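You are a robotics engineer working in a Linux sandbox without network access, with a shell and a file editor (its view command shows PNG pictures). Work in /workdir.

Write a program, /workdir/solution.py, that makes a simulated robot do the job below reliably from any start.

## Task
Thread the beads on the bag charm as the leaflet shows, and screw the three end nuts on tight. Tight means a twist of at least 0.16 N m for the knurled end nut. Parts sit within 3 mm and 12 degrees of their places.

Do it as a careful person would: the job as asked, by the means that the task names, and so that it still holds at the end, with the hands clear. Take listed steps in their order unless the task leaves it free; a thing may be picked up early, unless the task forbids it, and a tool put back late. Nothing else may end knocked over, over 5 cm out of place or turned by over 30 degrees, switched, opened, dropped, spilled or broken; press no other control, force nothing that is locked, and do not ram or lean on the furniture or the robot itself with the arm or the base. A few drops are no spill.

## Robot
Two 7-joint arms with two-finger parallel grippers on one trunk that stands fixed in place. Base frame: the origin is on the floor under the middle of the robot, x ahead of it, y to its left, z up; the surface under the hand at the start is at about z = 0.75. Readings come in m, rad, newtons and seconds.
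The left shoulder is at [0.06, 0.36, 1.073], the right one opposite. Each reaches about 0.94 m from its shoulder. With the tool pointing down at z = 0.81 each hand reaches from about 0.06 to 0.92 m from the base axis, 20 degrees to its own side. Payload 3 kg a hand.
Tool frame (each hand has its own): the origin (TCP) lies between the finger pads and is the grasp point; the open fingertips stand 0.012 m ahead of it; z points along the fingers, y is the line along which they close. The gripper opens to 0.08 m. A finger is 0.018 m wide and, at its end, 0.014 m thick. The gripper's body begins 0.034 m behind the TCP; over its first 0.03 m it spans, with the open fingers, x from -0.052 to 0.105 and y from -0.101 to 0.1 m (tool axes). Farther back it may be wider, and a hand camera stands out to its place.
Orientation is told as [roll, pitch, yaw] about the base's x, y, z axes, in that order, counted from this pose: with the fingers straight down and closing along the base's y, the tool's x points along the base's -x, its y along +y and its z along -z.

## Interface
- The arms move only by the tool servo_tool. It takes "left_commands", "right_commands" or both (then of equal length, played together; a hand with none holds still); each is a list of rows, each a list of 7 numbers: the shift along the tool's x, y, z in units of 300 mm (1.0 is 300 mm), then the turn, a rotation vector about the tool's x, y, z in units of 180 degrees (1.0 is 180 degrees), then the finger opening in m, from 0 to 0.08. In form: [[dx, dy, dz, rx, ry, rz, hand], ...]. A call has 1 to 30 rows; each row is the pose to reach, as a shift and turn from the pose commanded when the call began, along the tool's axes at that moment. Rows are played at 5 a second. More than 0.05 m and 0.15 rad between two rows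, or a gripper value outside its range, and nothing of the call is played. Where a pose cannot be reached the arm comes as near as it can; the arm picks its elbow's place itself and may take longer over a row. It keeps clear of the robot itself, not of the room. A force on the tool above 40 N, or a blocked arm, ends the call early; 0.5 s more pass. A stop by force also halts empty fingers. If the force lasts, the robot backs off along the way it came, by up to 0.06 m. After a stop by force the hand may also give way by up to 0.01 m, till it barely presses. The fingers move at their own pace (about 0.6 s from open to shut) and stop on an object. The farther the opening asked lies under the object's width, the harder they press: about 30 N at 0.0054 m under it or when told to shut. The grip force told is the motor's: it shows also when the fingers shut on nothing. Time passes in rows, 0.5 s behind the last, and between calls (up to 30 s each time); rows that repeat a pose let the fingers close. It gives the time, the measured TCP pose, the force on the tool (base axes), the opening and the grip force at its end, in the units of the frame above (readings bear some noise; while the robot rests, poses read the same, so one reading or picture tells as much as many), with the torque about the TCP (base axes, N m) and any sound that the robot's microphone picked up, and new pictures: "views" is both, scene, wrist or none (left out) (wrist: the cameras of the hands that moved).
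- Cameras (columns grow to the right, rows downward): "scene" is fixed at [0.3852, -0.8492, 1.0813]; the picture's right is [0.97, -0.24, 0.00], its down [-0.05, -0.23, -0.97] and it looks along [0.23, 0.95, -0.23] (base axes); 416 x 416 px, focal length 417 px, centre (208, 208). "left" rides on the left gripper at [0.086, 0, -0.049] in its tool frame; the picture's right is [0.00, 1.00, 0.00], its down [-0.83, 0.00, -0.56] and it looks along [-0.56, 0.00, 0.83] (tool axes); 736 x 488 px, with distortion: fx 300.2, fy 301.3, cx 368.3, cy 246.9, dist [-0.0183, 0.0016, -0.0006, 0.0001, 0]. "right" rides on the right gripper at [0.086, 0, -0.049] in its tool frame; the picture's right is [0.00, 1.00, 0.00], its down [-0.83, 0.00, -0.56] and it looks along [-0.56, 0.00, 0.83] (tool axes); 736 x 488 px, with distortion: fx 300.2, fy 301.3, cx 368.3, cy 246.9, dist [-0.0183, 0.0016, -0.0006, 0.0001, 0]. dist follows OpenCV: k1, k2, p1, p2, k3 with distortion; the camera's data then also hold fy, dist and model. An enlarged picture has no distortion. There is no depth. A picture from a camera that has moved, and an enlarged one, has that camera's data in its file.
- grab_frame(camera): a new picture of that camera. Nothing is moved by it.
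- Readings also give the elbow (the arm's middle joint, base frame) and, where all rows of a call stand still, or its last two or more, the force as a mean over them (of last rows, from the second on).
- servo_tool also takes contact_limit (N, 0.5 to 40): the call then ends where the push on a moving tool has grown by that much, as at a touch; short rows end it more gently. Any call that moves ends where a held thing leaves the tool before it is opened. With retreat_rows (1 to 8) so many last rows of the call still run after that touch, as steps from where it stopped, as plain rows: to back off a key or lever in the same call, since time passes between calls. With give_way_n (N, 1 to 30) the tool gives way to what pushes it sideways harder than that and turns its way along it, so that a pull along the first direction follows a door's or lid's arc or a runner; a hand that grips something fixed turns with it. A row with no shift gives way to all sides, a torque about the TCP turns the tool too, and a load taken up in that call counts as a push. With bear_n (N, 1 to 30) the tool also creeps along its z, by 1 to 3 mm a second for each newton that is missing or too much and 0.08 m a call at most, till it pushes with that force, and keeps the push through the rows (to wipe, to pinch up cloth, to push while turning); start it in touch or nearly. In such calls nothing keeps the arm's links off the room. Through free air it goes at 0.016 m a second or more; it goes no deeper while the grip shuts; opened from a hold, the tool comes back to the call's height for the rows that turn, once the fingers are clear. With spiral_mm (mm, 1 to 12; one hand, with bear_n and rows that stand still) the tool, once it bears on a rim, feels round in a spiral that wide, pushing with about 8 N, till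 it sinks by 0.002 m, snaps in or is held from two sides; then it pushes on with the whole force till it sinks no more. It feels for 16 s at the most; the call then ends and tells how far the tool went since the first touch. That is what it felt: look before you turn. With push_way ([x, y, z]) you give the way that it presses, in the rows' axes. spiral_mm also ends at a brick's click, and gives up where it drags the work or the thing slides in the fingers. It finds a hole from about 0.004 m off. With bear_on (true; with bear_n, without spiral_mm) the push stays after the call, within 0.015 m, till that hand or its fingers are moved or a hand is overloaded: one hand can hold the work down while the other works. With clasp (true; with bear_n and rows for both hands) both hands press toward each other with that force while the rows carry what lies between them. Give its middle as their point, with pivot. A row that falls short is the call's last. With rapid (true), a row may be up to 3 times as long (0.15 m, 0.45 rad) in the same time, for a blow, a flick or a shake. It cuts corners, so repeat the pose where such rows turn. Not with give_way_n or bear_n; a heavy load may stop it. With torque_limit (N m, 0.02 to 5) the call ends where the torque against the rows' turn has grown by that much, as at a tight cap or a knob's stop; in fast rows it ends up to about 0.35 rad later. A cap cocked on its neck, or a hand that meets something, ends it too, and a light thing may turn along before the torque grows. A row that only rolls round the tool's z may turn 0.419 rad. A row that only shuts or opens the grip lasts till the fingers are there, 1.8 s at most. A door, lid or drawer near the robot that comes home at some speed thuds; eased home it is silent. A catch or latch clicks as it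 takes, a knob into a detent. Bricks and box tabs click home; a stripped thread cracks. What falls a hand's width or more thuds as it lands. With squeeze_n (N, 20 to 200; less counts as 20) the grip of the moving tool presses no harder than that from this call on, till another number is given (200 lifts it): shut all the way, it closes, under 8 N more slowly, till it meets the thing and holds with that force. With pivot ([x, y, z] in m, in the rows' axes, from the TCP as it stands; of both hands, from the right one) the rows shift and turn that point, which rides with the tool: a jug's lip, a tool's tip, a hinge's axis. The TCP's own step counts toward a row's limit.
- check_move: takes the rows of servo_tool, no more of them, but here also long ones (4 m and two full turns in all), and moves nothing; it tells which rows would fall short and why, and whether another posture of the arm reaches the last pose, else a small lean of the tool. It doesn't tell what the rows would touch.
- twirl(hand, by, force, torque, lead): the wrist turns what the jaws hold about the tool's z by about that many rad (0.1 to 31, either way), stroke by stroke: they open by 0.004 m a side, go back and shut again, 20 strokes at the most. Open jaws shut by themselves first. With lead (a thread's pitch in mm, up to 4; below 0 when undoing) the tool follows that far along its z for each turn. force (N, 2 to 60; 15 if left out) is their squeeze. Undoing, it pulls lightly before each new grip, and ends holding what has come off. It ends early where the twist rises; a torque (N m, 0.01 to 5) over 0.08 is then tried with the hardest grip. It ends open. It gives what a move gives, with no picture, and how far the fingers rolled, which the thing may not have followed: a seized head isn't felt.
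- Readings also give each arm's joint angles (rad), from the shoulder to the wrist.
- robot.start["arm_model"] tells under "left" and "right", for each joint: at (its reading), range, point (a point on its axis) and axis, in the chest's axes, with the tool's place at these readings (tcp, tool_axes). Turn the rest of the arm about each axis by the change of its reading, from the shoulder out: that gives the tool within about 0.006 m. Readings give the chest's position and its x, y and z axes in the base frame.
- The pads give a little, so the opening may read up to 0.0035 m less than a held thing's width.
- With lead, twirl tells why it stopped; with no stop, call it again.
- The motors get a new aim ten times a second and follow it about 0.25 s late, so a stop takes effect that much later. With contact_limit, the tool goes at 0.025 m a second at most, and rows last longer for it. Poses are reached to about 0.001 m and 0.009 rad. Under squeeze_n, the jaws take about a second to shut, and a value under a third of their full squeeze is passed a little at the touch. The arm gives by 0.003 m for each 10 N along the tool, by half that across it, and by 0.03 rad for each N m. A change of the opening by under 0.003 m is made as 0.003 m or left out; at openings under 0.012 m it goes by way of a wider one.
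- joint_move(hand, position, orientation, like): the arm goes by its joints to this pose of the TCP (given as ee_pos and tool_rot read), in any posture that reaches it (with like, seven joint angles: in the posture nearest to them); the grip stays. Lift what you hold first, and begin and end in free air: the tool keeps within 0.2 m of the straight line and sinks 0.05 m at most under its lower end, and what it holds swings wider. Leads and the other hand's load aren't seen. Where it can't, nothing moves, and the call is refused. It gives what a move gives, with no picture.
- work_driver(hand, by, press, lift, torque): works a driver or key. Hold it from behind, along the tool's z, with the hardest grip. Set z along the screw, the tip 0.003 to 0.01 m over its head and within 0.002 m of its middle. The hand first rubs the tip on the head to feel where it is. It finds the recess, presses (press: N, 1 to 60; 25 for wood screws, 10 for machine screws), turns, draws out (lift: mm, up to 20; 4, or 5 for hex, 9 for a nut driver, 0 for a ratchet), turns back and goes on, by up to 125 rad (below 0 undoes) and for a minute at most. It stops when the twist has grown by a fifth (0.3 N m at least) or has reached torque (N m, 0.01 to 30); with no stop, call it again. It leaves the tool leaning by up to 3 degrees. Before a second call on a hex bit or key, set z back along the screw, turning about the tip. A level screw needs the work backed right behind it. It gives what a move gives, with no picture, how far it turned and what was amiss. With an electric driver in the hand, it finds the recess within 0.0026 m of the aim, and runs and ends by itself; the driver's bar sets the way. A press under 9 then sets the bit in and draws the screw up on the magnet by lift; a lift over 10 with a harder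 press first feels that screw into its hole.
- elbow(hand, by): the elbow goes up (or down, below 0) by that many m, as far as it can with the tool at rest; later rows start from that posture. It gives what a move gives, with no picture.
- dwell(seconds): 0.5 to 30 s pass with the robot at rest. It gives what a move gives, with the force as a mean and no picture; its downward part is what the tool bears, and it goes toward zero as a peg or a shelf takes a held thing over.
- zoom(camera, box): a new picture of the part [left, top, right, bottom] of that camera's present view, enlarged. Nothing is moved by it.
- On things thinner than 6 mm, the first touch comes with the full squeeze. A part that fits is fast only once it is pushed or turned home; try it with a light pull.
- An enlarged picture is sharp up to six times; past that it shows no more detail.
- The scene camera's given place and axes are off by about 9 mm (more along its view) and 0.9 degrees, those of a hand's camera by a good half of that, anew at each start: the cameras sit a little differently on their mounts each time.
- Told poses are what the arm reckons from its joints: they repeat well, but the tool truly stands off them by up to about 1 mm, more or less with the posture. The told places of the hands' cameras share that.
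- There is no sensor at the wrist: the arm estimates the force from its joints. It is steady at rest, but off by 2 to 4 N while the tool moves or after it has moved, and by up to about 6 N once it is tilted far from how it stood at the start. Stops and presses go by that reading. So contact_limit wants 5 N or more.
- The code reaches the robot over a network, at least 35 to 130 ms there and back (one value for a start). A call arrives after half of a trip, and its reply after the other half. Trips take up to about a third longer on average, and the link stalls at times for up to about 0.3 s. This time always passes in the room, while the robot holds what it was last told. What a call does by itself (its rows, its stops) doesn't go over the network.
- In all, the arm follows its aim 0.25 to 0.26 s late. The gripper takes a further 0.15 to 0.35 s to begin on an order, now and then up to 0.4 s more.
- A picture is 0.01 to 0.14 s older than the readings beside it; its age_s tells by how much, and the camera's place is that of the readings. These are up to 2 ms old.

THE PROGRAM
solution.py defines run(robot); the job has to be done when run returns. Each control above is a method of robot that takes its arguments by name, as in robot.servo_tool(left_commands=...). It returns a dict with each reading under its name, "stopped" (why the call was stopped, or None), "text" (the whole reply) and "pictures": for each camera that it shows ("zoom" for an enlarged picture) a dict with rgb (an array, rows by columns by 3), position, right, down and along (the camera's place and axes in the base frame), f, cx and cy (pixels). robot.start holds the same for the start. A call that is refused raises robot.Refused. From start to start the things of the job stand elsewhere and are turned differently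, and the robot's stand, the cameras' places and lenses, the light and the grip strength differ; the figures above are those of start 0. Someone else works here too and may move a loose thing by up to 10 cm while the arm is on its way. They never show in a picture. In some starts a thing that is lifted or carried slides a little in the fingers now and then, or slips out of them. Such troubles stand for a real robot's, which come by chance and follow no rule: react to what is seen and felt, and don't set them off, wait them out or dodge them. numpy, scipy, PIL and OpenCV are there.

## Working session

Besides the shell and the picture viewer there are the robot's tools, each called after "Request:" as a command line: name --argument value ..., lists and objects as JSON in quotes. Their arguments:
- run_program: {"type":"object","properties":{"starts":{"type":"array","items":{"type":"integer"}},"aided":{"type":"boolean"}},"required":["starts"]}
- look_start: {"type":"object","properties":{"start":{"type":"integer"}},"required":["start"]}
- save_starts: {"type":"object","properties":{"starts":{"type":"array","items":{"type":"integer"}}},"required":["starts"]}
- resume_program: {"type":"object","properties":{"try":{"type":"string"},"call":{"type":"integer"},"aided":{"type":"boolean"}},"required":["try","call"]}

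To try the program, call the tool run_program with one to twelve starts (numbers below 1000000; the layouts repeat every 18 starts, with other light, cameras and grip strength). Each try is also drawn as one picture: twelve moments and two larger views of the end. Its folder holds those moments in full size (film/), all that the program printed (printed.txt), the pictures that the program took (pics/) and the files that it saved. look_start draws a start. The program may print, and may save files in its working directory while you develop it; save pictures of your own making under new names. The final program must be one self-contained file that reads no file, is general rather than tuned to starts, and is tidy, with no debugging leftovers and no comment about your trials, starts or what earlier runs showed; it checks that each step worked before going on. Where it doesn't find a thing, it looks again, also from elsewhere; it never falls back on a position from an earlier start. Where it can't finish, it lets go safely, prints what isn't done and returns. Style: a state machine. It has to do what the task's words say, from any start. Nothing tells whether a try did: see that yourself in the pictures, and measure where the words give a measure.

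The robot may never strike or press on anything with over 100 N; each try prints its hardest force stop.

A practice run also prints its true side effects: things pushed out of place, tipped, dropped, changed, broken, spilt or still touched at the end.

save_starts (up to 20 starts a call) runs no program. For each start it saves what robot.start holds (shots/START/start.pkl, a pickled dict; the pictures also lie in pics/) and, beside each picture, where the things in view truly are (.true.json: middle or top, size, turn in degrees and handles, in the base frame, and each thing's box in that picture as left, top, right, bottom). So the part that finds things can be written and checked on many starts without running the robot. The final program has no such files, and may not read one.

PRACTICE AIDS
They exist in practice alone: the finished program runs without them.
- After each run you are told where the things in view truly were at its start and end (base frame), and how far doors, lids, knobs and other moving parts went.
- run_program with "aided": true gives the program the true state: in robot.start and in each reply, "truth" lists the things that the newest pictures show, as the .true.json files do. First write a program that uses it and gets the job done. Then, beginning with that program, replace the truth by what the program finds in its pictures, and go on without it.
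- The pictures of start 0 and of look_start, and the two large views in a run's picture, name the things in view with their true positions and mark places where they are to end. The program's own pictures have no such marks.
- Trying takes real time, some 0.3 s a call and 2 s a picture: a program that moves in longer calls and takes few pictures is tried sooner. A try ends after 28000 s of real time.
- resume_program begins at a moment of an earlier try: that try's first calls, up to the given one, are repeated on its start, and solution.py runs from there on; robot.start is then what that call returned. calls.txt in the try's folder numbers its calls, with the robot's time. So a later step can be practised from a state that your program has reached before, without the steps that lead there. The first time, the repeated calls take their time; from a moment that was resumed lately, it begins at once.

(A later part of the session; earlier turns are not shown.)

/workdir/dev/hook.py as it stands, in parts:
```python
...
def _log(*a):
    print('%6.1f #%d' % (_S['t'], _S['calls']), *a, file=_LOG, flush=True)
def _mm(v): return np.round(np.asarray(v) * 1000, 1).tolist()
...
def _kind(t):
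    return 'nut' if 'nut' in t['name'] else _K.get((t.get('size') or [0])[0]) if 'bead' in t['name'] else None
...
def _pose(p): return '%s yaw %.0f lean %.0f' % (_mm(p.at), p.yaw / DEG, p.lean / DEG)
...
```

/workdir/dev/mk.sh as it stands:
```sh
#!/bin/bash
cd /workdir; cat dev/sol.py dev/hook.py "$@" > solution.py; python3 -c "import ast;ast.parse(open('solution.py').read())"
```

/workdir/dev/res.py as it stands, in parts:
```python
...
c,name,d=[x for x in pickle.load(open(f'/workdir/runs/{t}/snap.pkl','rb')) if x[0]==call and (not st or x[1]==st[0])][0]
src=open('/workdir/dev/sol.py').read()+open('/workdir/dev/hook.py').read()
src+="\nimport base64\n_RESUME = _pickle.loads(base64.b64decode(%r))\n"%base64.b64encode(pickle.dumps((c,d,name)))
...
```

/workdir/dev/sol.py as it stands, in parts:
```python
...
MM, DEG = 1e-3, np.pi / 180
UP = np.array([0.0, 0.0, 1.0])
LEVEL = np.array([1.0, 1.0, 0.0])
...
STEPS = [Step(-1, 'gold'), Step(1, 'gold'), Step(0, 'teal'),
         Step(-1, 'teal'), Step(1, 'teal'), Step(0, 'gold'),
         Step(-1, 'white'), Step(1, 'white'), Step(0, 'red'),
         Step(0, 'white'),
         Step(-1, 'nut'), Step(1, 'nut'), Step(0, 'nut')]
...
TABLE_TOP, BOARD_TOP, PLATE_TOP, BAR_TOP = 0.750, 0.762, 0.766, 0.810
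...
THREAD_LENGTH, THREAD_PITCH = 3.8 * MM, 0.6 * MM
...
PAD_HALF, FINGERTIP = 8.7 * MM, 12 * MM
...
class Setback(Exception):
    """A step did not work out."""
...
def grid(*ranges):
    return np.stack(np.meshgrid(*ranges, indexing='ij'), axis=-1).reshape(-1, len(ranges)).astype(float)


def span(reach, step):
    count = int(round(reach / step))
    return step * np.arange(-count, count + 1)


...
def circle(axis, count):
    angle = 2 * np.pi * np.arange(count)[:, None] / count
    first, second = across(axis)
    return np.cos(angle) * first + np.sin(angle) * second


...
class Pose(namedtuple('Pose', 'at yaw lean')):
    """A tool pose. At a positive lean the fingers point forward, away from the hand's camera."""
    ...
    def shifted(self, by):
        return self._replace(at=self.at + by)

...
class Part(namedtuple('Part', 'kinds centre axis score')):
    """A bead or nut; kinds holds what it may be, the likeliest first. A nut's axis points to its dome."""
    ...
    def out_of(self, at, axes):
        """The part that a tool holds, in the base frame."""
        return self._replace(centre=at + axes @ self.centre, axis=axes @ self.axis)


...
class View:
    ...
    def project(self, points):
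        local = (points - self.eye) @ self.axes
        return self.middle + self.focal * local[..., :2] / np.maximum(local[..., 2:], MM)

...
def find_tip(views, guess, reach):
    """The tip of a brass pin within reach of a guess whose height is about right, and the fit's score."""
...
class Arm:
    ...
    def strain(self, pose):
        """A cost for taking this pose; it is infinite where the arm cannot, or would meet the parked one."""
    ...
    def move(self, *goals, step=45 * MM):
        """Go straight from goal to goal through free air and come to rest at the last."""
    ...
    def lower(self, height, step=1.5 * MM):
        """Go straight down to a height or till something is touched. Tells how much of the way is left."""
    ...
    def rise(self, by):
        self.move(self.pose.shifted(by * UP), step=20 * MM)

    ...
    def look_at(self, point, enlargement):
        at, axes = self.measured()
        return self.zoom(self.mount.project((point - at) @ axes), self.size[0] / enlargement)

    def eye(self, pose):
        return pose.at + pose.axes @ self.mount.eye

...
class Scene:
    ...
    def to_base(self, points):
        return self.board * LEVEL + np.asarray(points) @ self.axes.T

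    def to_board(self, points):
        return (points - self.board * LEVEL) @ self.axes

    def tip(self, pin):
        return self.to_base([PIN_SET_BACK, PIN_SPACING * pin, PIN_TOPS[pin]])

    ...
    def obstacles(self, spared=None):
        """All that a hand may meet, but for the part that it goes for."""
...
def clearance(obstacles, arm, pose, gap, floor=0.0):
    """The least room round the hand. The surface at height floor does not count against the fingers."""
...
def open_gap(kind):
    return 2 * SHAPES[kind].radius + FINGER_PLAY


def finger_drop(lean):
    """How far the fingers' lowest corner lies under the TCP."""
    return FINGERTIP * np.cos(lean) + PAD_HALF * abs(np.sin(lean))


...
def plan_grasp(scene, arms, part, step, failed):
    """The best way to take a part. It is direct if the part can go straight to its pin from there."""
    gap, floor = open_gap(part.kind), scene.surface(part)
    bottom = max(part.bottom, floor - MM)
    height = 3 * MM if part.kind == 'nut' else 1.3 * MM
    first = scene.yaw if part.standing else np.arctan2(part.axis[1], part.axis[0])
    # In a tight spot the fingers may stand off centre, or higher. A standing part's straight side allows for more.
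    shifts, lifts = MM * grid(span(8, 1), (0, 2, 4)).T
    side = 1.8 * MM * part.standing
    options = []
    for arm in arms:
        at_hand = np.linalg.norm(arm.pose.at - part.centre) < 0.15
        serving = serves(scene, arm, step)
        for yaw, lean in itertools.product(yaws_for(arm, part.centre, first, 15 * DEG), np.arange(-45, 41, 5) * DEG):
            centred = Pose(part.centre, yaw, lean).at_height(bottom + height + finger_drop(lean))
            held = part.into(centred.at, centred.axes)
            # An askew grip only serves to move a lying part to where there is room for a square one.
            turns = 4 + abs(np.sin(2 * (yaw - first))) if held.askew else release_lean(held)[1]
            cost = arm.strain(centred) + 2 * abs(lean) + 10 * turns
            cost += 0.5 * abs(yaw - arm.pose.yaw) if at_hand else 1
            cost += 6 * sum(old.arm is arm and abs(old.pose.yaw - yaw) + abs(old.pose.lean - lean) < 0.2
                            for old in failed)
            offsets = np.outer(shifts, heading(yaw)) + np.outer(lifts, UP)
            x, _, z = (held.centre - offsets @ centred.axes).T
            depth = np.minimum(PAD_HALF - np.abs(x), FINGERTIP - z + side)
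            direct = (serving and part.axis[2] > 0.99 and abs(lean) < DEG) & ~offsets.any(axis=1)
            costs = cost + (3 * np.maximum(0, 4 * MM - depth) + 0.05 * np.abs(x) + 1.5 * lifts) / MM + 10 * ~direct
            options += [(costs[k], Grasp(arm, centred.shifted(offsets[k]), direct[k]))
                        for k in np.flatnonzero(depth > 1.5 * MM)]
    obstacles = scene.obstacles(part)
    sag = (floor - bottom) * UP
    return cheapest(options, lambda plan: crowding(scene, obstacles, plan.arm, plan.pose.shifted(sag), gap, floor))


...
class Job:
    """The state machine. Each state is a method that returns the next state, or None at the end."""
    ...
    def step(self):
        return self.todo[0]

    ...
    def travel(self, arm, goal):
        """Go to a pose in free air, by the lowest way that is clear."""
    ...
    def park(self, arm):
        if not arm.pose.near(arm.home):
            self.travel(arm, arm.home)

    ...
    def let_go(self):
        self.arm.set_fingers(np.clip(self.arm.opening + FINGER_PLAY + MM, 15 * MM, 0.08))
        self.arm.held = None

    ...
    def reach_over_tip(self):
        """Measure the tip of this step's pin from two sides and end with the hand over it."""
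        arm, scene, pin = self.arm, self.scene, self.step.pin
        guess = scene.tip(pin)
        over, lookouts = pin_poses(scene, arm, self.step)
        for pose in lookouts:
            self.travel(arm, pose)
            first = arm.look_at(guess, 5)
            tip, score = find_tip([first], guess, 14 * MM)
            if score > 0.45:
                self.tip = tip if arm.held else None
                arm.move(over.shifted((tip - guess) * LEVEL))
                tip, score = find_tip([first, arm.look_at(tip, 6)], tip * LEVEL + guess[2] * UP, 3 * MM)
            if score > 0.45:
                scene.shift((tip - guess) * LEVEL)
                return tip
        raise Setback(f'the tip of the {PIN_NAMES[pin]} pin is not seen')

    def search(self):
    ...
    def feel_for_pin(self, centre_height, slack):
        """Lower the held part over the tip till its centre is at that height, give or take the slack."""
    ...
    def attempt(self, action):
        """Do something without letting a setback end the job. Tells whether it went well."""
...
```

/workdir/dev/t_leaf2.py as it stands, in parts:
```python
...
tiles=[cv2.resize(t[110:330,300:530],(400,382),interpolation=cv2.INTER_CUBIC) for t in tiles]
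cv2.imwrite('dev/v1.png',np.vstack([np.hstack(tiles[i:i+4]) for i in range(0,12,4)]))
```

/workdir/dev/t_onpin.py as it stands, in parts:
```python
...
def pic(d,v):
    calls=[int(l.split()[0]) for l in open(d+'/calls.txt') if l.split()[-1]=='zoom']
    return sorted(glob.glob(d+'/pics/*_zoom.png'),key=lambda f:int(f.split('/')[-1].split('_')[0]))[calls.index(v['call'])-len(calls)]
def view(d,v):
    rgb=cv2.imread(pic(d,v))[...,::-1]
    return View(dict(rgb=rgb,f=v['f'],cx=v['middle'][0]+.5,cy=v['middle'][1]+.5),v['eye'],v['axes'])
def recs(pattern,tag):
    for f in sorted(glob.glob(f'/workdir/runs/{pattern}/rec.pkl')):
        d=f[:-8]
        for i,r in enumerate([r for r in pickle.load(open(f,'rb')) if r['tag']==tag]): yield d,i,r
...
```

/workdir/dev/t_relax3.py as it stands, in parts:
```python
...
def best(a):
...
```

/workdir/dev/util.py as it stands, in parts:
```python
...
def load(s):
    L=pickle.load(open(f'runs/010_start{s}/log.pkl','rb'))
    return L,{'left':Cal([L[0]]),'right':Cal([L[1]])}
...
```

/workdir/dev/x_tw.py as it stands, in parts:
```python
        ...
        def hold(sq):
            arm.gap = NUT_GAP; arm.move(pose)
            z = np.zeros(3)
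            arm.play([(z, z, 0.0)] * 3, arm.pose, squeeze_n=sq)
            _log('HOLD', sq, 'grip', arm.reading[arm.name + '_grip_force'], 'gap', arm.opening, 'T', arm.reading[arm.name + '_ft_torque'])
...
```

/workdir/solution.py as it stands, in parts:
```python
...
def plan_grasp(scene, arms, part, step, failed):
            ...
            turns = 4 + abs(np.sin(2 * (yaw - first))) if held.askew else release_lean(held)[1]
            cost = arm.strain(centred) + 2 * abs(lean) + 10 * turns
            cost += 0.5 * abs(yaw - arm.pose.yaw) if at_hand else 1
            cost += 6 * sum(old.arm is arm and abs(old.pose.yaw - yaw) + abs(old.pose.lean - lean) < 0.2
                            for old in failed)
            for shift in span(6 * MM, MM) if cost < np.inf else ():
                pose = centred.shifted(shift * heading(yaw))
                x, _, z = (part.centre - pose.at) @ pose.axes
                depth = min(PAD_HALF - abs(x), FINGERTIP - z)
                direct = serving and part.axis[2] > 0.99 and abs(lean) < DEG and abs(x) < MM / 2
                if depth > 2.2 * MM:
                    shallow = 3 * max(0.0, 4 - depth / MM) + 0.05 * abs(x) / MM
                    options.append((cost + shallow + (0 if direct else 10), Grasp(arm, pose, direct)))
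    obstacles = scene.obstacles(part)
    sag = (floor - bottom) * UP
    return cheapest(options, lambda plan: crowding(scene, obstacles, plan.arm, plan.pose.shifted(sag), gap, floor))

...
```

```bash
cd /workdir; python3 - <<'EOF'
p='/workdir/dev/sol.py'; s=open(p).read()
def rep(a,b):
    global s
    assert s.count(a)==1,(s.count(a),a)
    s=s.replace(a,b)
rep('''    # In a tight spot the fingers may stand off centre, or higher. A standing part's straight side allows for more.
    shifts, lifts = MM * grid(span(8, 1), (0, 2, 4)).T
    side = 1.8 * MM * part.standing
''','''    # In a tight spot the fingers may stand off centre or higher; a standing part's straight side still gives a hold.
    shifts, lifts = MM * grid(span(8, 1), (0, 2, 4)).T
    least_depth = 0.0 if part.standing else 1.5 * MM
''')
rep('''FINGERTIP - z + side)''','''FINGERTIP - z)''')
rep('''np.flatnonzero(depth > 1.5 * MM)]''','''np.flatnonzero((depth > least_depth) & (np.abs(x) < PAD_HALF - 1.5 * MM))]''')
open(p,'w').write(s)
EOF
time python3 dev/t_same.py runs/037_start2* runs/035_start205 runs/033_start11*
cat > dev/x_place.py <<'EOF'

# practice only: the program first leaves each part in the tight strip before the fixture, then has to fetch it back
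def _prepare(job):
    rng = np.random.default_rng(int(abs(job.arms[0].mount.eye[0]) * 1e7 + job.arms[0].mount.focal * 1000))
    D = dict(step=None)
    align = Job.align
    def place(s):
        arm = s.arm
        if D['step'] == len(s.todo): return align(s)
        D['step'] = len(s.todo); sh = arm.held.shape
        for _ in range(6):
            x = rng.choice([-20.3 - sh.radius / MM, rng.uniform(-18, -11)]); y = rng.uniform(-55, 55)
            floor = PLATE_TOP if x > -20 else BOARD_TOP
            spot = s.scene.to_base([x * MM, y * MM, floor + sh.half])
            if any(np.linalg.norm(p.centre - spot) < 0.04 for p in s.scene.parts): continue
            obs = s.scene.obstacles(); best = None
            for yaw, lean in [(np.pi * -arm.side, -l) for l in (15, 20, 25, 30)] + [(0.0, l) for l in (20, 25, 30)]:
                pose = Pose(spot, yaw + s.scene.yaw, lean * DEG); part = arm.held.out_of(pose.at, pose.axes)
                pose = pose.shifted(max(floor + 1.5 * MM - part.bottom + 0 * MM, PLATE_TOP + MM + finger_drop(pose.lean) - spot[2]) * UP - (part.centre - spot) * LEVEL)
                for up in (0, 4, 8, 12):
                    q = pose.shifted(up * MM * UP)
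                    if best is None and arm.strain(q) < 8 and clearance(obs, arm, q, open_gap(arm.held.kind), floor) > 0: best = q
            if best: break
        else: return align(s)
        s.travel(arm, best.shifted(25 * MM * UP)); arm.lower(best.at[2], step=3 * MM)
        _log('   PLACED', arm.held.kind, round(x, 1), round(y, 1), _pose(best))
        s.let_go(); arm.rise(25 * MM); s.wanted = spot
        s.scene.parts.append(Part((s.step.kind,), spot, UP, 1.0)); s.part = s.scene.parts[-1]
        return s.inspect
    Job.align = place
    def seat(s):
        _S['state'] = 'seat'; _log('SEAT')
        s.feel_for_pin(s.tip[2] + THREAD_LENGTH - 3 * MM, 7.2 * MM); raise Setback('practice stop on the pin')
    Job.seat = seat
    Job.tighten = lambda s: s.advance
    def give_up(s):
        global STEPS
        loose = [(_kind(t), _mm(s.scene.to_board(np.array(t['centre']))), t.get('tilt')) for t in _S['truth'] if _kind(t) == s.step.kind]
        _log('   LOST', tuple(s.step), loose); s.attempt(s.come_free)
        k = len(STEPS) - len(s.todo); STEPS = STEPS[:k] + STEPS[k + 1:]
        return s.advance
    Job.give_up = give_up
    Job.finish = lambda s: [s.park(a) for a in s.arms] and print('drill over')
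    Job.MOST_SEARCHES = 4
EOF
dev/mk.sh dev/x_place.py
```

```text
gold [-13.  12. 770.] [0. 0. 1.] | none | r y180 l-40 S [-2.2  0.  12. ] h1.3 r0.0 | 4.6 15.0 s
red [-31.  29. 772.] [ 0.1 -0.6  0.8] | none | l y-23 l35 S [6.8 0.  8. ] h5.3 r1.1 | 8.1 25.4 s
teal [-27. -20. 768.] [0. 0. 1.] | none | r y30 l20 S [-3.3  0.  11.4] h1.3 r0.2 | 4.9 13.3 s
gold [-24.  16. 769.] [0. 0. 1.] | none | r y0 l30 S [ 1.8  0.  11.1] h1.3 r0.4 | 2.7 9.1 s
red [-11. -19. 775.] [0. 0. 1.] | none | r y180 l-20 S [ 4.8  0.  10.3] h1.3 r1.6 | 3.5 9.4 s
white [-28. -37. 770.] [0. 0. 1.] | r y15 l25 S [0.1 0.  9.7] h1.3 r1.0 | r y15 l25 S [-3.5  0.  11.4] h1.3 r4.1 | 4.1 7.6 s
212 same 206 median s 0.16560935974121094 0.14352238178253174
real	2m3.391s
user	3m56.097s
sys	0m0.206s
```

Request:
run_program --starts '[212,213,214,215]' --aided true

```text
start 212: the program ran to its end; ended at 1759 s after 911 calls; force stops 0; side effects: none; picture: runs/038_start212/film.png
truly, at the start (base frame, m): barrel bead middle [0.841, 0.1, 0.767], turned -155.0 degrees; barrel bead middle [0.833, -0.089, 0.768], turned -8.0 degrees; barrel bead middle [0.592, 0.1, 0.758], turned -76.0 degrees; barrel bead middle [0.622, -0.23, 0.768], turned -66.0 degrees; barrel bead middle [0.85, 0.136, 0.767], turned 158.0 degrees; barrel bead middle [0.756, -0.213, 0.769], turned -90.0 degrees; barrel bead middle [0.711, 0.29, 0.757], turned -96.0 degrees; barrel bead middle [0.689, -0.221, 0.767], turned 21.0 degrees; barrel bead middle [0.754, 0.146, 0.768], turned -39.0 degrees; barrel bead middle [0.647, -0.093, 0.769], turned -56.0 degrees; knurled end nut middle [0.686, 0.137, 0.769], turned 146.0 degrees; knurled end nut middle [0.68, 0.0, 0.769], turned -90.0 degrees; knurled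 end nut middle [0.695, -0.107, 0.769], turned 36.0 degrees; charm bar middle [0.76, 0.0, 0.817], turned -90.0 degrees; charm work board middle [0.75, 0.0, 0.779], turned -90.0 degrees
truly, at the end (base frame, m): barrel bead middle [0.76, 0.001, 0.827], turned -110.0 degrees; barrel bead middle [0.76, 0.0, 0.816], turned -44.0 degrees; barrel bead middle [0.76, 0.034, 0.84], turned 74.0 degrees; barrel bead middle [0.759, -0.036, 0.827], turned -21.0 degrees; barrel bead middle [0.759, 0.035, 0.815], turned -24.0 degrees; barrel bead middle [0.759, 0.001, 0.84], turned -10.0 degrees; barrel bead middle [0.76, -0.036, 0.84], turned -34.0 degrees; barrel bead middle [0.759, -0.035, 0.815], turned 20.0 degrees; barrel bead middle [0.759, 0.035, 0.827], turned -52.0 degrees; barrel bead middle [0.759, 0.0, 0.855], turned -56.0 degrees; knurled end nut middle [0.76, 0.0, 0.873], turned 116.0 degrees; knurled end nut middle [0.76, 0.035, 0.858], turned -117.0 degrees; knurled end nut middle [0.76, -0.035, 0.858], turned -78.0 degrees
Setback: the fingers came down on something
Setback: practice stop on the pin
Setback: practice stop on the pin
Setback: practice stop on the pin
drill over

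start 213: the program ran to its end; ended at 1467 s after 828 calls; force stops 0; side effects: none; picture: runs/038_start213/film.png
truly, at the start (base frame, m): barrel bead middle [0.851, 0.201, 0.767], turned 169.0 degrees; barrel bead middle [0.755, -0.22, 0.768], turned 93.0 degrees; barrel bead middle [0.634, 0.234, 0.769], turned -176.0 degrees; barrel bead middle [0.849, -0.249, 0.768], turned -79.0 degrees; barrel bead middle [0.889, 0.088, 0.755], turned 14.0 degrees; barrel bead middle [0.839, -0.208, 0.769], turned -54.0 degrees; barrel bead middle [0.809, 0.236, 0.769], turned 128.0 degrees; barrel bead middle [0.612, -0.21, 0.755], turned -140.0 degrees; barrel bead middle [0.745, 0.157, 0.768], turned 111.0 degrees; barrel bead middle [0.639, -0.144, 0.769], turned -33.0 degrees; knurled end nut middle [0.71, 0.047, 0.769], turned -86.0 degrees; knurled end nut middle [0.68, 0.0, 0.769], turned -90.0 degrees; knurled end nut middle [0.665, -0.082, 0.769], turned 93.0 degrees; charm bar middle [0.76, 0.0, 0.817], turned -90.0 degrees
truly, at the end (base frame, m): barrel bead middle [0.76, 0.035, 0.815], turned 28.0 degrees; barrel bead middle [0.74, -0.015, 0.771], turned -113.0 degrees; barrel bead middle [0.759, -0.001, 0.855], turned -135.0 degrees; barrel bead middle [0.76, -0.035, 0.827], turned -22.0 degrees; barrel bead middle [0.76, -0.001, 0.827], turned 164.0 degrees; barrel bead middle [0.759, 0.0, 0.84], turned 0.0 degrees; barrel bead middle [0.76, 0.034, 0.828], turned 155.0 degrees; barrel bead middle [0.76, -0.036, 0.815], turned 75.0 degrees; barrel bead middle [0.76, 0.0, 0.816], turned -9.0 degrees; barrel bead middle [0.759, -0.035, 0.84], turned -18.0 degrees; knurled end nut middle [0.76, 0.035, 0.858], turned -120.0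 degrees; knurled end nut middle [0.76, 0.0, 0.873], turned -141.0 degrees; knurled end nut middle [0.76, -0.035, 0.858], turned 170.0 degrees
Setback: the fingers did not close on the teal part
No teal part that can be taken was found.
Setback: practice stop on the pin
Setback: practice stop on the pin
Setback: the nut part is not on the left pin
Setback: the left arm falls short of its aim
Setback: the tip of the left pin is not seen
Setback: the tip of the left pin is not seen
Setback: the tip of the left pin is not seen
Setback: the tip of the left pin is not seen
Setback: the left arm falls short of its aim
No nut part that can be taken was found.
Setback: practice stop on the pin
drill over

start 214: the program ran to its end; ended at 1627 s after 888 calls; force stops 0; side effects: none; picture: runs/038_start214/film.png
truly, at the start (base frame, m): barrel bead middle [0.797, 0.21, 0.767], turned 100.0 degrees; barrel bead middle [0.685, -0.108, 0.768], turned 18.0 degrees; barrel bead middle [0.787, 0.395, 0.757], turned 81.0 degrees; barrel bead middle [0.669, -0.051, 0.768], turned -137.0 degrees; barrel bead middle [0.812, 0.266, 0.767], turned 57.0 degrees; barrel bead middle [0.809, -0.013, 0.769], turned -96.0 degrees; barrel bead middle [0.665, 0.283, 0.769], turned -176.0 degrees; barrel bead middle [0.712, -0.169, 0.767], turned -155.0 degrees; barrel bead middle [0.679, 0.316, 0.768], turned -102.0 degrees; barrel bead middle [0.583, -0.032, 0.769], turned -83.0 degrees; knurled end nut middle [0.624, 0.212, 0.769], turned -67.0 degrees; knurled end nut middle [0.611, 0.127, 0.769], turned -59.0 degrees; knurled end nut middle [0.618, -0.003, 0.769], turned 102.0 degrees; charm bar middle [0.71, 0.1, 0.817], turned -90.0 degrees; charm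 work board middle [0.7, 0.1, 0.779], turned -90.0 degrees; pink t-shirt middle [0.675, -0.438, 0.776], its own corners (two of the hem, then the upper outer ends) [[0.62, -0.461, 0.756], [0.645, -0.414, 0.752], [0.684, -0.472, 0.751], [0.673, -0.292, 0.757]], the middle of its top edge [0.714, -0.4, 0.752], 20% lying open
truly, at the end (base frame, m): barrel bead middle [0.709, 0.135, 0.815], turned 70.0 degrees; barrel bead middle [0.71, 0.064, 0.827], turned 108.0 degrees; barrel bead middle [0.71, 0.1, 0.855], turned 121.0 degrees; barrel bead middle [0.71, 0.099, 0.816], turned -135.0 degrees; barrel bead middle [0.709, 0.099, 0.827], turned -103.0 degrees; barrel bead middle [0.71, 0.1, 0.84], turned -116.0 degrees; barrel bead middle [0.71, 0.135, 0.84], turned 144.0 degrees; barrel bead middle [0.71, 0.064, 0.815], turned 159.0 degrees; barrel bead middle [0.709, 0.135, 0.827], turned -83.0 degrees; barrel bead middle [0.71, 0.065, 0.84], turned -39.0 degrees; knurled end nut middle [0.71, 0.135, 0.858], turned -71.0 degrees; knurled end nut middle [0.71, 0.1, 0.873], turned 154.0 degrees; knurled end nut middle [0.71, 0.065, 0.858], turned -156.0 degrees; pink t-shirt middle [0.675, -0.438, 0.776], its own corners (two of the hem, then the upper outer ends) [[0.62, -0.461, 0.756], [0.645, -0.414, 0.752], [0.684, -0.472, 0.751], [0.673, -0.292, 0.757]], the middle of its top edge [0.714, -0.4, 0.752], 20% lying open
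Setback: the left arm was stopped: stopped in row 11 (left hand): the held thing left the tool; the commanded pose is now the measured one
Setback: practice stop on the pin
Setback: the nut part has slid in the fingers
Setback: practice stop on the pin
Setback: practice stop on the pin
drill over

start 215: the program ran to its end; ended at 1423 s after 749 calls; force stops 0; side effects: none; picture: runs/038_start215/film.png
truly, at the start (base frame, m): barrel bead middle [0.791, 0.239, 0.755], turned -102.0 degrees; barrel bead middle [0.795, -0.111, 0.758], turned -94.0 degrees; barrel bead middle [0.585, 0.208, 0.769], turned 96.0 degrees; barrel bead middle [0.642, -0.197, 0.756], turned 39.0 degrees; barrel bead middle [0.683, 0.212, 0.767], turned 66.0 degrees; barrel bead middle [0.7, -0.07, 0.769], turned -45.0 degrees; barrel bead middle [0.576, 0.358, 0.769], turned -49.0 degrees; barrel bead middle [0.603, -0.106, 0.767], turned 114.0 degrees; barrel bead middle [0.627, 0.235, 0.768], turned 129.0 degrees; barrel bead middle [0.529, -0.104, 0.769], turned 25.0 degrees; knurled end nut middle [0.564, 0.262, 0.769], turned 118.0 degrees; knurled end nut middle [0.575, 0.116, 0.769], turned 6.0 degrees; knurled end nut middle [0.586, -0.039, 0.769], turned -134.0 degrees; charm bar middle [0.66, 0.1, 0.817], turned -90.0 degrees; charm work board middle [0.65, 0.1, 0.779], turned -90.0 degrees
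truly, at the end (base frame, m): barrel bead middle [0.66, 0.101, 0.827], turned 119.0 degrees; barrel bead middle [0.661, 0.135, 0.827], turned -49.0 degrees; barrel bead middle [0.66, 0.065, 0.84], turned 8.0 degrees; barrel bead middle [0.66, 0.064, 0.827], turned 74.0 degrees; barrel bead middle [0.661, 0.135, 0.815], turned -64.0 degrees; barrel bead middle [0.661, 0.1, 0.84], turned -163.0 degrees; barrel bead middle [0.661, 0.135, 0.84], turned -54.0 degrees; barrel bead middle [0.661, 0.065, 0.815], turned 102.0 degrees; barrel bead middle [0.661, 0.1, 0.816], turned -32.0 degrees; barrel bead middle [0.66, 0.1, 0.855], turned -80.0 degrees; knurled end nut middle [0.66, 0.135, 0.858], turned 122.0 degrees; knurled end nut middle [0.66, 0.1, 0.873], turned -28.0 degrees; knurled end nut middle [0.66, 0.065, 0.858], turned -78.0 degrees; pink t-shirt middle [0.625, -0.438, 0.776], its own corners (two of the hem, then the upper outer ends) [[0.57, -0.461, 0.756], [0.595, -0.414, 0.752], [0.634, -0.472, 0.751], [0.623, -0.292, 0.757]], the middle of its top edge [0.664, -0.4, 0.752], 20% lying open; charm bar middle [0.66, 0.1, 0.817], turned -90.0 degrees; shipping label middle [0.655, -0.66, 0.825], turned -90.0 degrees
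Setback: practice stop on the pin
Setback: practice stop on the pin
Setback: practice stop on the pin
drill over
```

```bash
cd /workdir; for s in 212 213 214 215; do echo == $s placed $(grep -c PLACED runs/038_start$s/log.txt) lost $(grep -c LOST runs/038_start$s/log.txt); done; grep -n -E "SETBACK|LOST" runs/038_start213/log.txt | cut -c1-200; echo; L=$(grep -n "did not close on the teal" runs/038_start213/log.txt | head -1 | cut -d: -f1); sed -n "$((L-14)),$((L+45))p" runs/038_start213/log.txt | grep -v -E "elbow|INSPECT|CHOOSE|found|SEARCH|PICK" | cut -c1-190
```

```text
== 212 placed 13 lost 0
== 213 placed 6 lost 2
== 214 placed 13 lost 0
== 215 placed 13 lost 0
137: 420.2 #225    SETBACK the fingers did not close on the teal part
206: 689.4 #351    LOST (1, 'teal') [('teal', [-9.3, -14.7, 771.0], 0), ('teal', [10.7, -33.7, 827.0], 0), ('teal', [10.7, 0.3, 816.0], 0)]
362:1083.2 #574    SETBACK the nut part is not on the left pin
378:1128.4 #608    SETBACK the left arm falls short of its aim
397:1165.7 #635    SETBACK the tip of the left pin is not seen
414:1211.0 #670    SETBACK the tip of the left pin is not seen
436:1263.1 #709    SETBACK the tip of the left pin is not seen
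451:1296.7 #731    SETBACK the tip of the left pin is not seen
467:1342.3 #765    SETBACK the left arm falls short of its aim
475:1354.4 #772    LOST (1, 'nut') [('nut', [11.4, 33.7, 858.0], 0), ('nut', [-73.6, 48.7, 769.0], 0), ('nut', [11.5, -36.3, 858.0], 0)]

 394.5 #207 ALIGN  right 
 399.3 #211    tip 2 [759.6, -0.3, 868.5] 0.91 TRUE err tool [0.5, 0.1, 0.5]
 399.3 #212    in hand teal [0.0, -0.0, 7.4] axis [0.0, -0.0, -1.0] score 0.76 expected [0.0, 0.0, 7.4] [0.0, 0.0, -1.0] gap 0.0163 TRUE teal tilt 0 err [-0.5, -0.6, -0.1]
 399.3 #212 THREAD   
 404.6 #214    lower left 0.2 miss [-0.4, -0.3, -0.2] F [-0.6, -1.6, 0.6] gap 0.0163
 406.1 #215 CONFIRM (0, 'teal')  
 407.9 #217    on pin teal [759.6, -0.3, 815.0] axis [0.0, 0.0, 1.0] score 0.91 dz -0.5 TRUE teal tilt 0 err [-0.4, -0.3, -1.0]
 412.4 #221    part teal [754.4, -220.3, 767.8] axis [0.0, 0.0, 1.0] score 1.30 moved [1.1, 0.3, -1.2] bottom 761.8 TRUE teal tilt 0 err [-0.6, -0.3, -0.2]
 412.4 #221    grasp right [754.4, -220.3, 775.1] yaw 45 lean 0 direct in tool [0.0, 0.0, 7.3] room 33.4 stretch 0.627
 417.2 #223    lower left -0.1 miss [0.0, 0.1, 0.1] F [-3.3, -2.8, -1.0] gap 0.0241
 418.8 #224    lower left 0.1 miss [-0.1, -0.1, -0.1] F [-3.7, -2.4, -0.9] gap 0.0241
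 420.2 #225    SETBACK the fingers did not close on the teal part
 420.2 #225 RECOVER   
 444.1 #244    part teal [807.8, -211.2, 767.8] axis [0.0, 0.0, 1.0] score 1.32 moved [0.2, 1.1, -1.2] bottom 761.8 TRUE teal tilt 0 err [-1.2, -0.2, -0.2]
 444.1 #244    grasp right [807.8, -211.2, 775.1] yaw 15 lean 0 direct in tool [0.0, 0.0, 7.3] room 14.6 stretch 0.681
 448.9 #246    lower left 0.1 miss [-0.5, 0.5, -0.1] F [-1.8, -0.7, 1.1] gap 0.0252
 450.4 #247    lower left 0.9 miss [0.1, 0.2, -0.9] F [-1.6, -1.0, 1.3] gap 0.0252
 464.4 #252    lower left -0.1 miss [-0.1, 0.4, 0.0] F [-2.9, -0.4, 0.0] gap 0.0163
 464.4 #252    PLACED teal -14.5 -14.8 [731.1, -15.0, 790.8] yaw 180 lean -30
 485.0 #258    part teal [739.9, -15.7, 770.0] axis [0.0, 0.0, 1.0] score 1.34 moved [4.8, -0.7, -2.0] bottom 764.0 TRUE teal tilt 0 err [-0.1, -0.7, -1.0]
 485.0 #258    no grasp
 506.3 #263    part teal [848.5, -249.0, 767.3] axis [0.0, 0.0, 1.0] score 1.19 moved [-1.0, 1.2, -1.7] bottom 761.3 TRUE teal tilt 0 err [-0.5, -0.0, -0.7]
 506.3 #263    grasp right [848.5, -249.0, 774.6] yaw 15 lean 0 direct in tool [0.0, 0.0, 7.3] room 4.0 stretch 0.714
 511.1 #265    lower left -0.1 miss [-0.1, 0.3, 0.1] F [-1.4, -2.0, -0.9] gap 0.0241
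 512.7 #266    lower left 0.2 miss [-0.5, -0.4, -0.2] F [-0.8, -2.0, -0.9] gap 0.0241
 515.7 #268 ALIGN  right 
 520.8 #272    tip 2 [759.3, -35.3, 853.6] 0.89 TRUE err tool [0.6, 0.3, 0.4]
 520.8 #273    in hand teal [-0.1, -0.0, 6.6] axis [-0.0, -0.0, -1.0] score 0.77 expected [0.3, 0.0, 7.2] [0.0, -0.0, -1.0] gap 0.0173 TRUE teal tilt 0 err [-0.2, -0.7, -0.7]
 520.8 #273 THREAD   
 526.1 #275    lower left 0.7 miss [-0.4, 0.3, -0.7] F [-3.4, -1.0, -0.3] gap 0.0173
 527.2 #276 CONFIRM (-1, 'teal')  
 529.0 #278    on pin teal [758.6, -34.6, 827.1] axis [0.0, 0.0, 1.0] score 0.89 dz 0.5 TRUE teal tilt 0 err [-1.4, -0.6, 0.1]
 556.7 #295    part teal [737.1, -13.9, 770.4] axis [0.0, 0.0, 1.0] score 1.30 moved [-2.2, 0.4, 1.4] bottom 764.4 TRUE teal tilt 0 err [-2.9, 1.1, -0.6]
 556.7 #295    no grasp
 603.4 #313    part teal [737.3, -13.9, 769.9] axis [0.0, 0.0, 1.0] score 1.29 moved [-0.1, 0.4, 0.9] bottom 763.9 TRUE teal tilt 0 err [-2.7, 1.1, -1.1]
```

```bash
cd /workdir; L=$(grep -n "is not on the left pin" runs/038_start213/log.txt | head -1 | cut -d: -f1); sed -n "$((L-16)),$((L+60))p" runs/038_start213/log.txt | grep -v -E "elbow|INSPECT|CHOOSE|found|SEARCH|PICK" | cut -c1-190; cat dev/t_onpin.py
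```

```text
1050.2 #552    grasp left [675.1, 74.1, 776.7] yaw -30 lean 0 direct in tool [0.0, 0.0, 8.0] room 18.1 stretch 0.597
1058.3 #554    lower left -0.5 miss [-0.5, -0.1, 0.5] F [0.9, -0.8, 1.1] gap 0.0224
1059.9 #555    lower left -0.1 miss [-0.4, -0.1, 0.1] F [0.6, -1.2, 0.0] gap 0.0224
1062.8 #557 ALIGN  left 
1067.2 #561    tip 2 [758.7, 35.2, 852.6] 0.83 TRUE err tool [1.0, -0.9, 1.4]
1067.2 #562    in hand nut [0.3, -1.0, 8.0] axis [-0.0, 0.0, -1.0] score 0.43 expected [0.3, 0.0, 8.0] [-0.0, 0.0, -1.0] gap 0.0136 TRUE nut tilt 0 err [-1.5, 0.4, -0.4]
1067.2 #562 SEAT
1071.8 #564    reply servo_tool [0.7591, 0.0353, 0.8656] [2.2, -0.6, 0.5] gap 0.0136 stopped in row 9 (left hand): the force on the tool changed by as much as was asked; the commanded pose n
1071.8 #564    lower left 4.2 miss [0.1, 0.4, 0.0] F [2.2, -0.6, 0.5] gap 0.0136
1071.8 #564 RECOVER   
1074.5 #566 CONFIRM (1, 'nut')  
1075.9 #568    on pin nut [760.8, 37.3, 842.6] axis [0.0, 0.0, 1.0] score 0.03 dz 0.0 TRUE white tilt 0 err [0.8, 3.3, 14.6]
1078.0 #570    on pin nut [758.5, 34.7, 845.6] axis [0.0, 0.0, 1.0] score 0.01 dz 3.0 TRUE nut tilt 0 err [-1.5, -0.3, -12.4]
1080.3 #572    on pin nut [756.6, 33.7, 838.6] axis [0.0, 0.0, 1.0] score 0.20 dz -4.0 TRUE white tilt 0 err [-3.4, -0.3, 10.6]
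1083.2 #574    on pin nut [758.7, 34.7, 837.6] axis [0.0, 0.0, 1.0] score 0.07 dz -5.0 TRUE white tilt 0 err [-1.3, 0.7, 9.6]
1083.2 #574    SETBACK the nut part is not on the left pin
1083.2 #574 RECOVER   
1105.1 #592    part nut [677.8, 0.4, 769.2] axis [0.0, 0.0, 1.0] score 0.83 moved [-0.9, -1.8, 0.2] bottom 762.2 TRUE nut tilt 0 err [-2.2, 0.4, 0.2]
1105.1 #592    grasp left [677.8, 0.4, 777.2] yaw -30 lean 0 direct in tool [0.0, 0.0, 8.0] room 6.2 stretch 0.633
1112.9 #594    lower left 0.3 miss [-0.3, 0.0, -0.3] F [1.9, -0.3, 0.0] gap 0.0207
1114.4 #595    lower left 0.4 miss [-0.3, 0.1, -0.4] F [1.6, -1.4, 0.3] gap 0.0207
1117.2 #597 ALIGN  left 
1119.8 #599    tip 1 [747.7, 36.4, 853.8] 0.43 TRUE err tool [8.9, -8.5, 0.2]
1121.3 #601    tip 1 [748.2, 38.2, 854.1] 0.48 TRUE err tool [10.1, -7.0, -0.1]
1122.8 #603    tip 2 [748.5, 38.1, 853.7] 0.24 TRUE err tool [9.8, -6.8, 0.3]
1124.5 #605    tip 1 [755.8, 44.8, 853.9] 0.50 TRUE err tool [10.3, 3.1, 0.1]
1128.4 #608    SETBACK the left arm falls short of its aim
1128.4 #608 RECOVER   
1131.2 #610 SET_DOWN   
1131.2 #610    set down [673.8, 49.9, 777.3] yaw -60 lean 0
1136.5 #613    lower left 0.0 miss [0.7, 0.3, -0.0] F [0.8, -0.1, -0.4] gap 0.0133
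1138.8 #614    reply servo_tool [0.6734, 0.0504, 0.7775] [2.6, 1.8, 0.9] gap 0.0133 stopped in row 8 (left hand): the force on the tool changed by as much as was asked; the commanded pose no
1138.8 #614    lower left 0.7 miss [0.6, -0.1, 0.0] F [2.6, 1.8, 0.9] gap 0.0133
1142.1 #616 SURVEY   
1150.8 #622    board [747.4, 1.5, 0.7] 0.50
1150.8 #622    leaflet [920.7, 12.2, 3.5, 569.3] 0.81
1150.8 #622 LOCATE   
1157.7 #625    tip 1 [748.4, 36.1, 853.7] 0.46 TRUE err tool [8.3, -8.2, 0.3]
1159.4 #627    tip 2 [747.7, 36.2, 854.4] 0.23 TRUE err tool [8.9, -8.7, -0.4]
1160.9 #629    tip 1 [748.8, 38.0, 853.9] 0.48 TRUE err tool [9.5, -6.6, 0.1]
1162.4 #631    tip 2 [748.8, 38.5, 853.9] 0.22 TRUE err tool [9.9, -6.3, 0.1]
1164.1 #633    tip 1 [755.6, 44.5, 853.7] 0.50 TRUE err tool [10.1, 2.8, 0.3]
1165.7 #635    tip 2 [755.3, 44.5, 853.7] 0.25 TRUE err tool [10.3, 2.5, 0.3]
1165.7 #635    SETBACK the tip of the left pin is not seen
1165.7 #635 RECOVER   
1191.0 #655    part nut [672.2, 49.1, 768.6] axis [0.0, 0.0, 1.0] score 0.89 moved [-1.1, -0.4, -0.4] bottom 761.6 TRUE nut tilt 0 err [-1.8, 0.1, -0.4]
1191.0 #655    grasp left [672.2, 49.1, 776.6] yaw -45 lean 0 direct in tool [0.0, 0.0, 8.0] room 19.2 stretch 0.605
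1198.0 #657    lower left 0.2 miss [0.1, 0.5, -0.2] F [2.6, -1.9, 1.0] gap 0.0221
1199.6 #658    lower left -0.2 miss [-0.3, 0.4, 0.2] F [2.9, -1.6, -0.3] gap 0.0221
1202.4 #660 ALIGN  left 
1204.8 #662    tip 1 [748.0, 36.3, 854.0] 0.44 TRUE err tool [8.7, -8.3, 0.0]
1206.2 #664    tip 1 [748.9, 38.1, 854.1] 0.49 TRUE err tool [9.5, -6.5, -0.1]
1207.7 #666    tip 2 [748.9, 38.1, 854.1] 0.24 TRUE err tool [9.5, -6.6, -0.1]
1209.5 #668    tip 1 [755.5, 44.9, 854.1] 0.51 TRUE err tool [10.5, 3.0, -0.1]
1211.0 #670    tip 2 [755.6, 44.5, 853.6] 0.26 TRUE err tool [10.1, 2.8, 0.4]
1211.0 #670    SETBACK the tip of the left pin is not seen
1211.0 #670 RECOVER   
1212.7 #671 SET_DOWN   
1212.7 #671    set down [672.5, 76.2, 776.8] yaw -60 lean 0
1217.2 #673    lower left -0.1 miss [0.3, 0.5, 0.1] F [2.6, 0.1, 0.2] gap 0.0139
1219.3 #674    lower left 0.1 miss [0.3, 0.2, -0.1] F [2.2, -0.8, 1.2] gap 0.0139
import pickle,glob,sys,numpy as np,cv2
sys.path.insert(0,'/workdir/dev')
from sol import *
def pic(d,v):
    calls=[int(l.split()[0]) for l in open(d+'/calls.txt') if l.split()[-1]=='zoom']
    return sorted(glob.glob(d+'/pics/*_zoom.png'),key=lambda f:int(f.split('/')[-1].split('_')[0]))[calls.index(v['call'])-len(calls)]
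def view(d,v):
    rgb=cv2.imread(pic(d,v))[...,::-1]
    return View(dict(rgb=rgb,f=v['f'],cx=v['middle'][0]+.5,cy=v['middle'][1]+.5),v['eye'],v['axes'])
def recs(pattern,tag):
    for f in sorted(glob.glob(f'/workdir/runs/{pattern}/rec.pkl')):
        d=f[:-8]
        for i,r in enumerate([r for r in pickle.load(open(f,'rb')) if r['tag']==tag]): yield d,i,r
if __name__=='__main__':
    out={}
    for d,i,r in recs('016_*','pin'):
        if i>=13: continue
        pin,kind=STEPS[i]
        if r['result'][0][0]!=kind: continue
        later=[st.kind for st in STEPS[i+1:] if st.pin==pin]
        if not later: continue
        v=view(d,r['views'][0]); h=r['heights'].mean()+SHAPES[kind].half+SHAPES[later[0]].half
        p=find_on_pin(v,later[0],r['tip'],h+span(5*MM,MM/2))
        out.setdefault(later[0],[]).append((round(p.score,2),round((p.centre[2]-h)*1000,1)))
    for k,v in out.items(): print(k,len(v),sorted(v)[-6:])
```

```bash
cd /workdir; python3 - <<'EOF'
import pickle,glob,numpy as np
for pat in ('020','022','033','037','038'):
    s1=[];s2=[]
    for f in sorted(glob.glob(f'runs/{pat}_*/rec.pkl')):
        R=[r for r in pickle.load(open(f,'rb')) if r['tag']=='tip']
        for a,b in zip(R,R[1:]):
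            if len(a['views'])==1 and len(b['views'])==2 and b['result'][1]>0.45: s1.append(a['result'][1]); s2.append(b['result'][1])
    print(pat,len(s1),np.round(sorted(s1)[:4],2),np.round(sorted(s2)[:4],2))
EOF
```

```text
020 151 [0.87 0.88 0.88 0.88] [0.67 0.72 0.73 0.74]
022 115 [0.87 0.87 0.88 0.88] [0.72 0.75 0.76 0.76]
033 107 [0.86 0.87 0.87 0.87] [0.69 0.76 0.76 0.76]
037 68 [0.85 0.87 0.87 0.88] [0.77 0.78 0.78 0.78]
038 56 [0.74 0.77 0.79 0.83] [0.65 0.72 0.74 0.76]
```

```bash
cd /workdir; python3 - <<'EOF'
import sys; sys.path.insert(0,'dev')
from t_onpin import *
L=[(r['result'][1],d,r) for d,i,r in recs('038_*','tip') if len(r['views'])==1 and r['result'][1]>0.6]
L.sort(key=lambda x:x[0]); ims=[]
for s,d,r in L[:4]+L[-2:]:
    v=view(d,r['views'][0]); im=cv2.imread(pic(d,r['views'][0])); u=v.project(r['result'][0]).astype(int)
    cv2.circle(im,tuple(map(int,u)),3,(0,0,255),-1); cv2.putText(im,'%s %.2f'%(d[-3:],s),(10,30),0,1,(0,255,0),2); ims.append(cv2.resize(im,(490,325)))
cv2.imwrite('dev/v1.png',np.vstack([np.hstack(ims[:3]),np.hstack(ims[3:])]))
EOF
```

```text
(no output)
```

View /workdir/dev/v1.png

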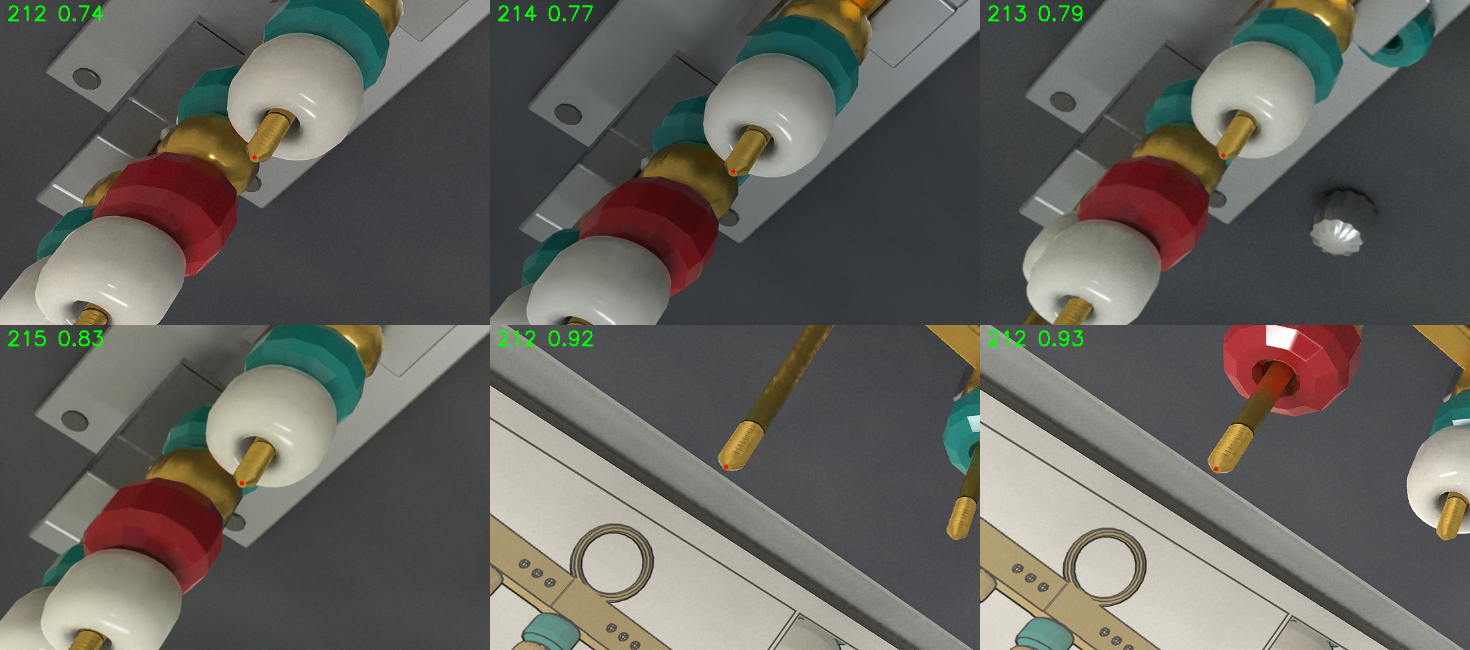

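```bash
cd /workdir; python3 - <<'EOF'
p='/workdir/dev/sol.py'; s=open(p).read()
def rep(a,b):
    global s
    assert s.count(a)==1,(s.count(a),a)
    s=s.replace(a,b)
rep('''            if score > 0.45:
                self.tip = tip if arm.held else None
                arm.move(over.shifted((tip - guess) * LEVEL))
                tip, score = find_tip([first, arm.look_at(tip, 6)], tip * LEVEL + guess[2] * UP, 3 * MM)
            if score > 0.45:
''','''            if score < 0.58:
                continue
            self.tip = tip if arm.held else None
            arm.move(over.shifted((tip - guess) * LEVEL))
            tip, score = find_tip([first, arm.look_at(tip, 6)], tip * LEVEL + guess[2] * UP, 3 * MM)
            if score > 0.45:
''')
open(p,'w').write(s)
EOF
awk 'length>120{print FILENAME": "FNR": "length}' dev/sol.py; python3 -m pyflakes dev/sol.py 2>&1 | head; python3 - <<'EOF'
import re,ast,collections
s=open('/workdir/dev/sol.py').read(); t=ast.parse(s)
names=[n.name for n in ast.walk(t) if isinstance(n,(ast.FunctionDef,ast.ClassDef))]+[n.id for n in ast.walk(t) if isinstance(n,ast.Name) and isinstance(n.ctx,ast.Store) and n.id.isupper()]
print('used once:',[n for n in set(names) if len(re.findall(r'\b'+n+r'\b',s))<2])
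print([l.strip() for l in s.split('\n') if re.search(r'open\(|truth|pickle|trial|debug|TODO',l)])
EOF
sed -n '/^def plan_grasp/,/^def plan_views/p' dev/sol.py; cp dev/sol.py solution.py; cp dev/sol.py dev/sol_039.py
```

```text
python3.13: No module named pyflakes
used once: []
[]
def plan_grasp(scene, arms, part, step, failed):
    """The best way to take a part. It is direct if the part can go straight to its pin from there."""
    gap, floor = open_gap(part.kind), scene.surface(part)
    bottom = max(part.bottom, floor - MM)
    height = 3 * MM if part.kind == 'nut' else 1.3 * MM
    first = scene.yaw if part.standing else np.arctan2(part.axis[1], part.axis[0])
    # In a tight spot the fingers may stand off centre or higher; a standing part's straight side still gives a hold.
    shifts, lifts = MM * grid(span(8, 1), (0, 2, 4)).T
    least_depth = 0.0 if part.standing else 1.5 * MM
    options = []
    for arm in arms:
        at_hand = np.linalg.norm(arm.pose.at - part.centre) < 0.15
        serving = serves(scene, arm, step)
        for yaw, lean in itertools.product(yaws_for(arm, part.centre, first, 15 * DEG), np.arange(-45, 41, 5) * DEG):
            centred = Pose(part.centre, yaw, lean).at_height(bottom + height + finger_drop(lean))
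            held = part.into(centred.at, centred.axes)
            # An askew grip only serves to move a lying part to where there is room for a square one.
            turns = 4 + abs(np.sin(2 * (yaw - first))) if held.askew else release_lean(held)[1]
            cost = arm.strain(centred) + 2 * abs(lean) + 10 * turns
            cost += 0.5 * abs(yaw - arm.pose.yaw) if at_hand else 1
            cost += 6 * sum(old.arm is arm and abs(old.pose.yaw - yaw) + abs(old.pose.lean - lean) < 0.2
                            for old in failed)
            offsets = np.outer(shifts, heading(yaw)) + np.outer(lifts, UP)
            x, _, z = (held.centre - offsets @ centred.axes).T
            depth = np.minimum(PAD_HALF - np.abs(x), FINGERTIP - z)
            direct = (serving and part.axis[2] > 0.99 and abs(lean) < DEG) & ~offsets.any(axis=1)
            costs = cost + (3 * np.maximum(0, 4 * MM - depth) + 0.05 * np.abs(x) + 1.5 * lifts) / MM + 10 * ~direct
            options += [(costs[k], Grasp(arm, centred.shifted(offsets[k]), direct[k]))
                        for k in np.flatnonzero((depth > least_depth) & (np.abs(x) < PAD_HALF - 1.5 * MM))]
    obstacles = scene.obstacles(part)
    sag = (floor - bottom) * UP
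    return cheapest(options, lambda plan: crowding(scene, obstacles, plan.arm, plan.pose.shifted(sag), gap, floor))


def plan_views(scene, arms, part, grasp, swing):
```

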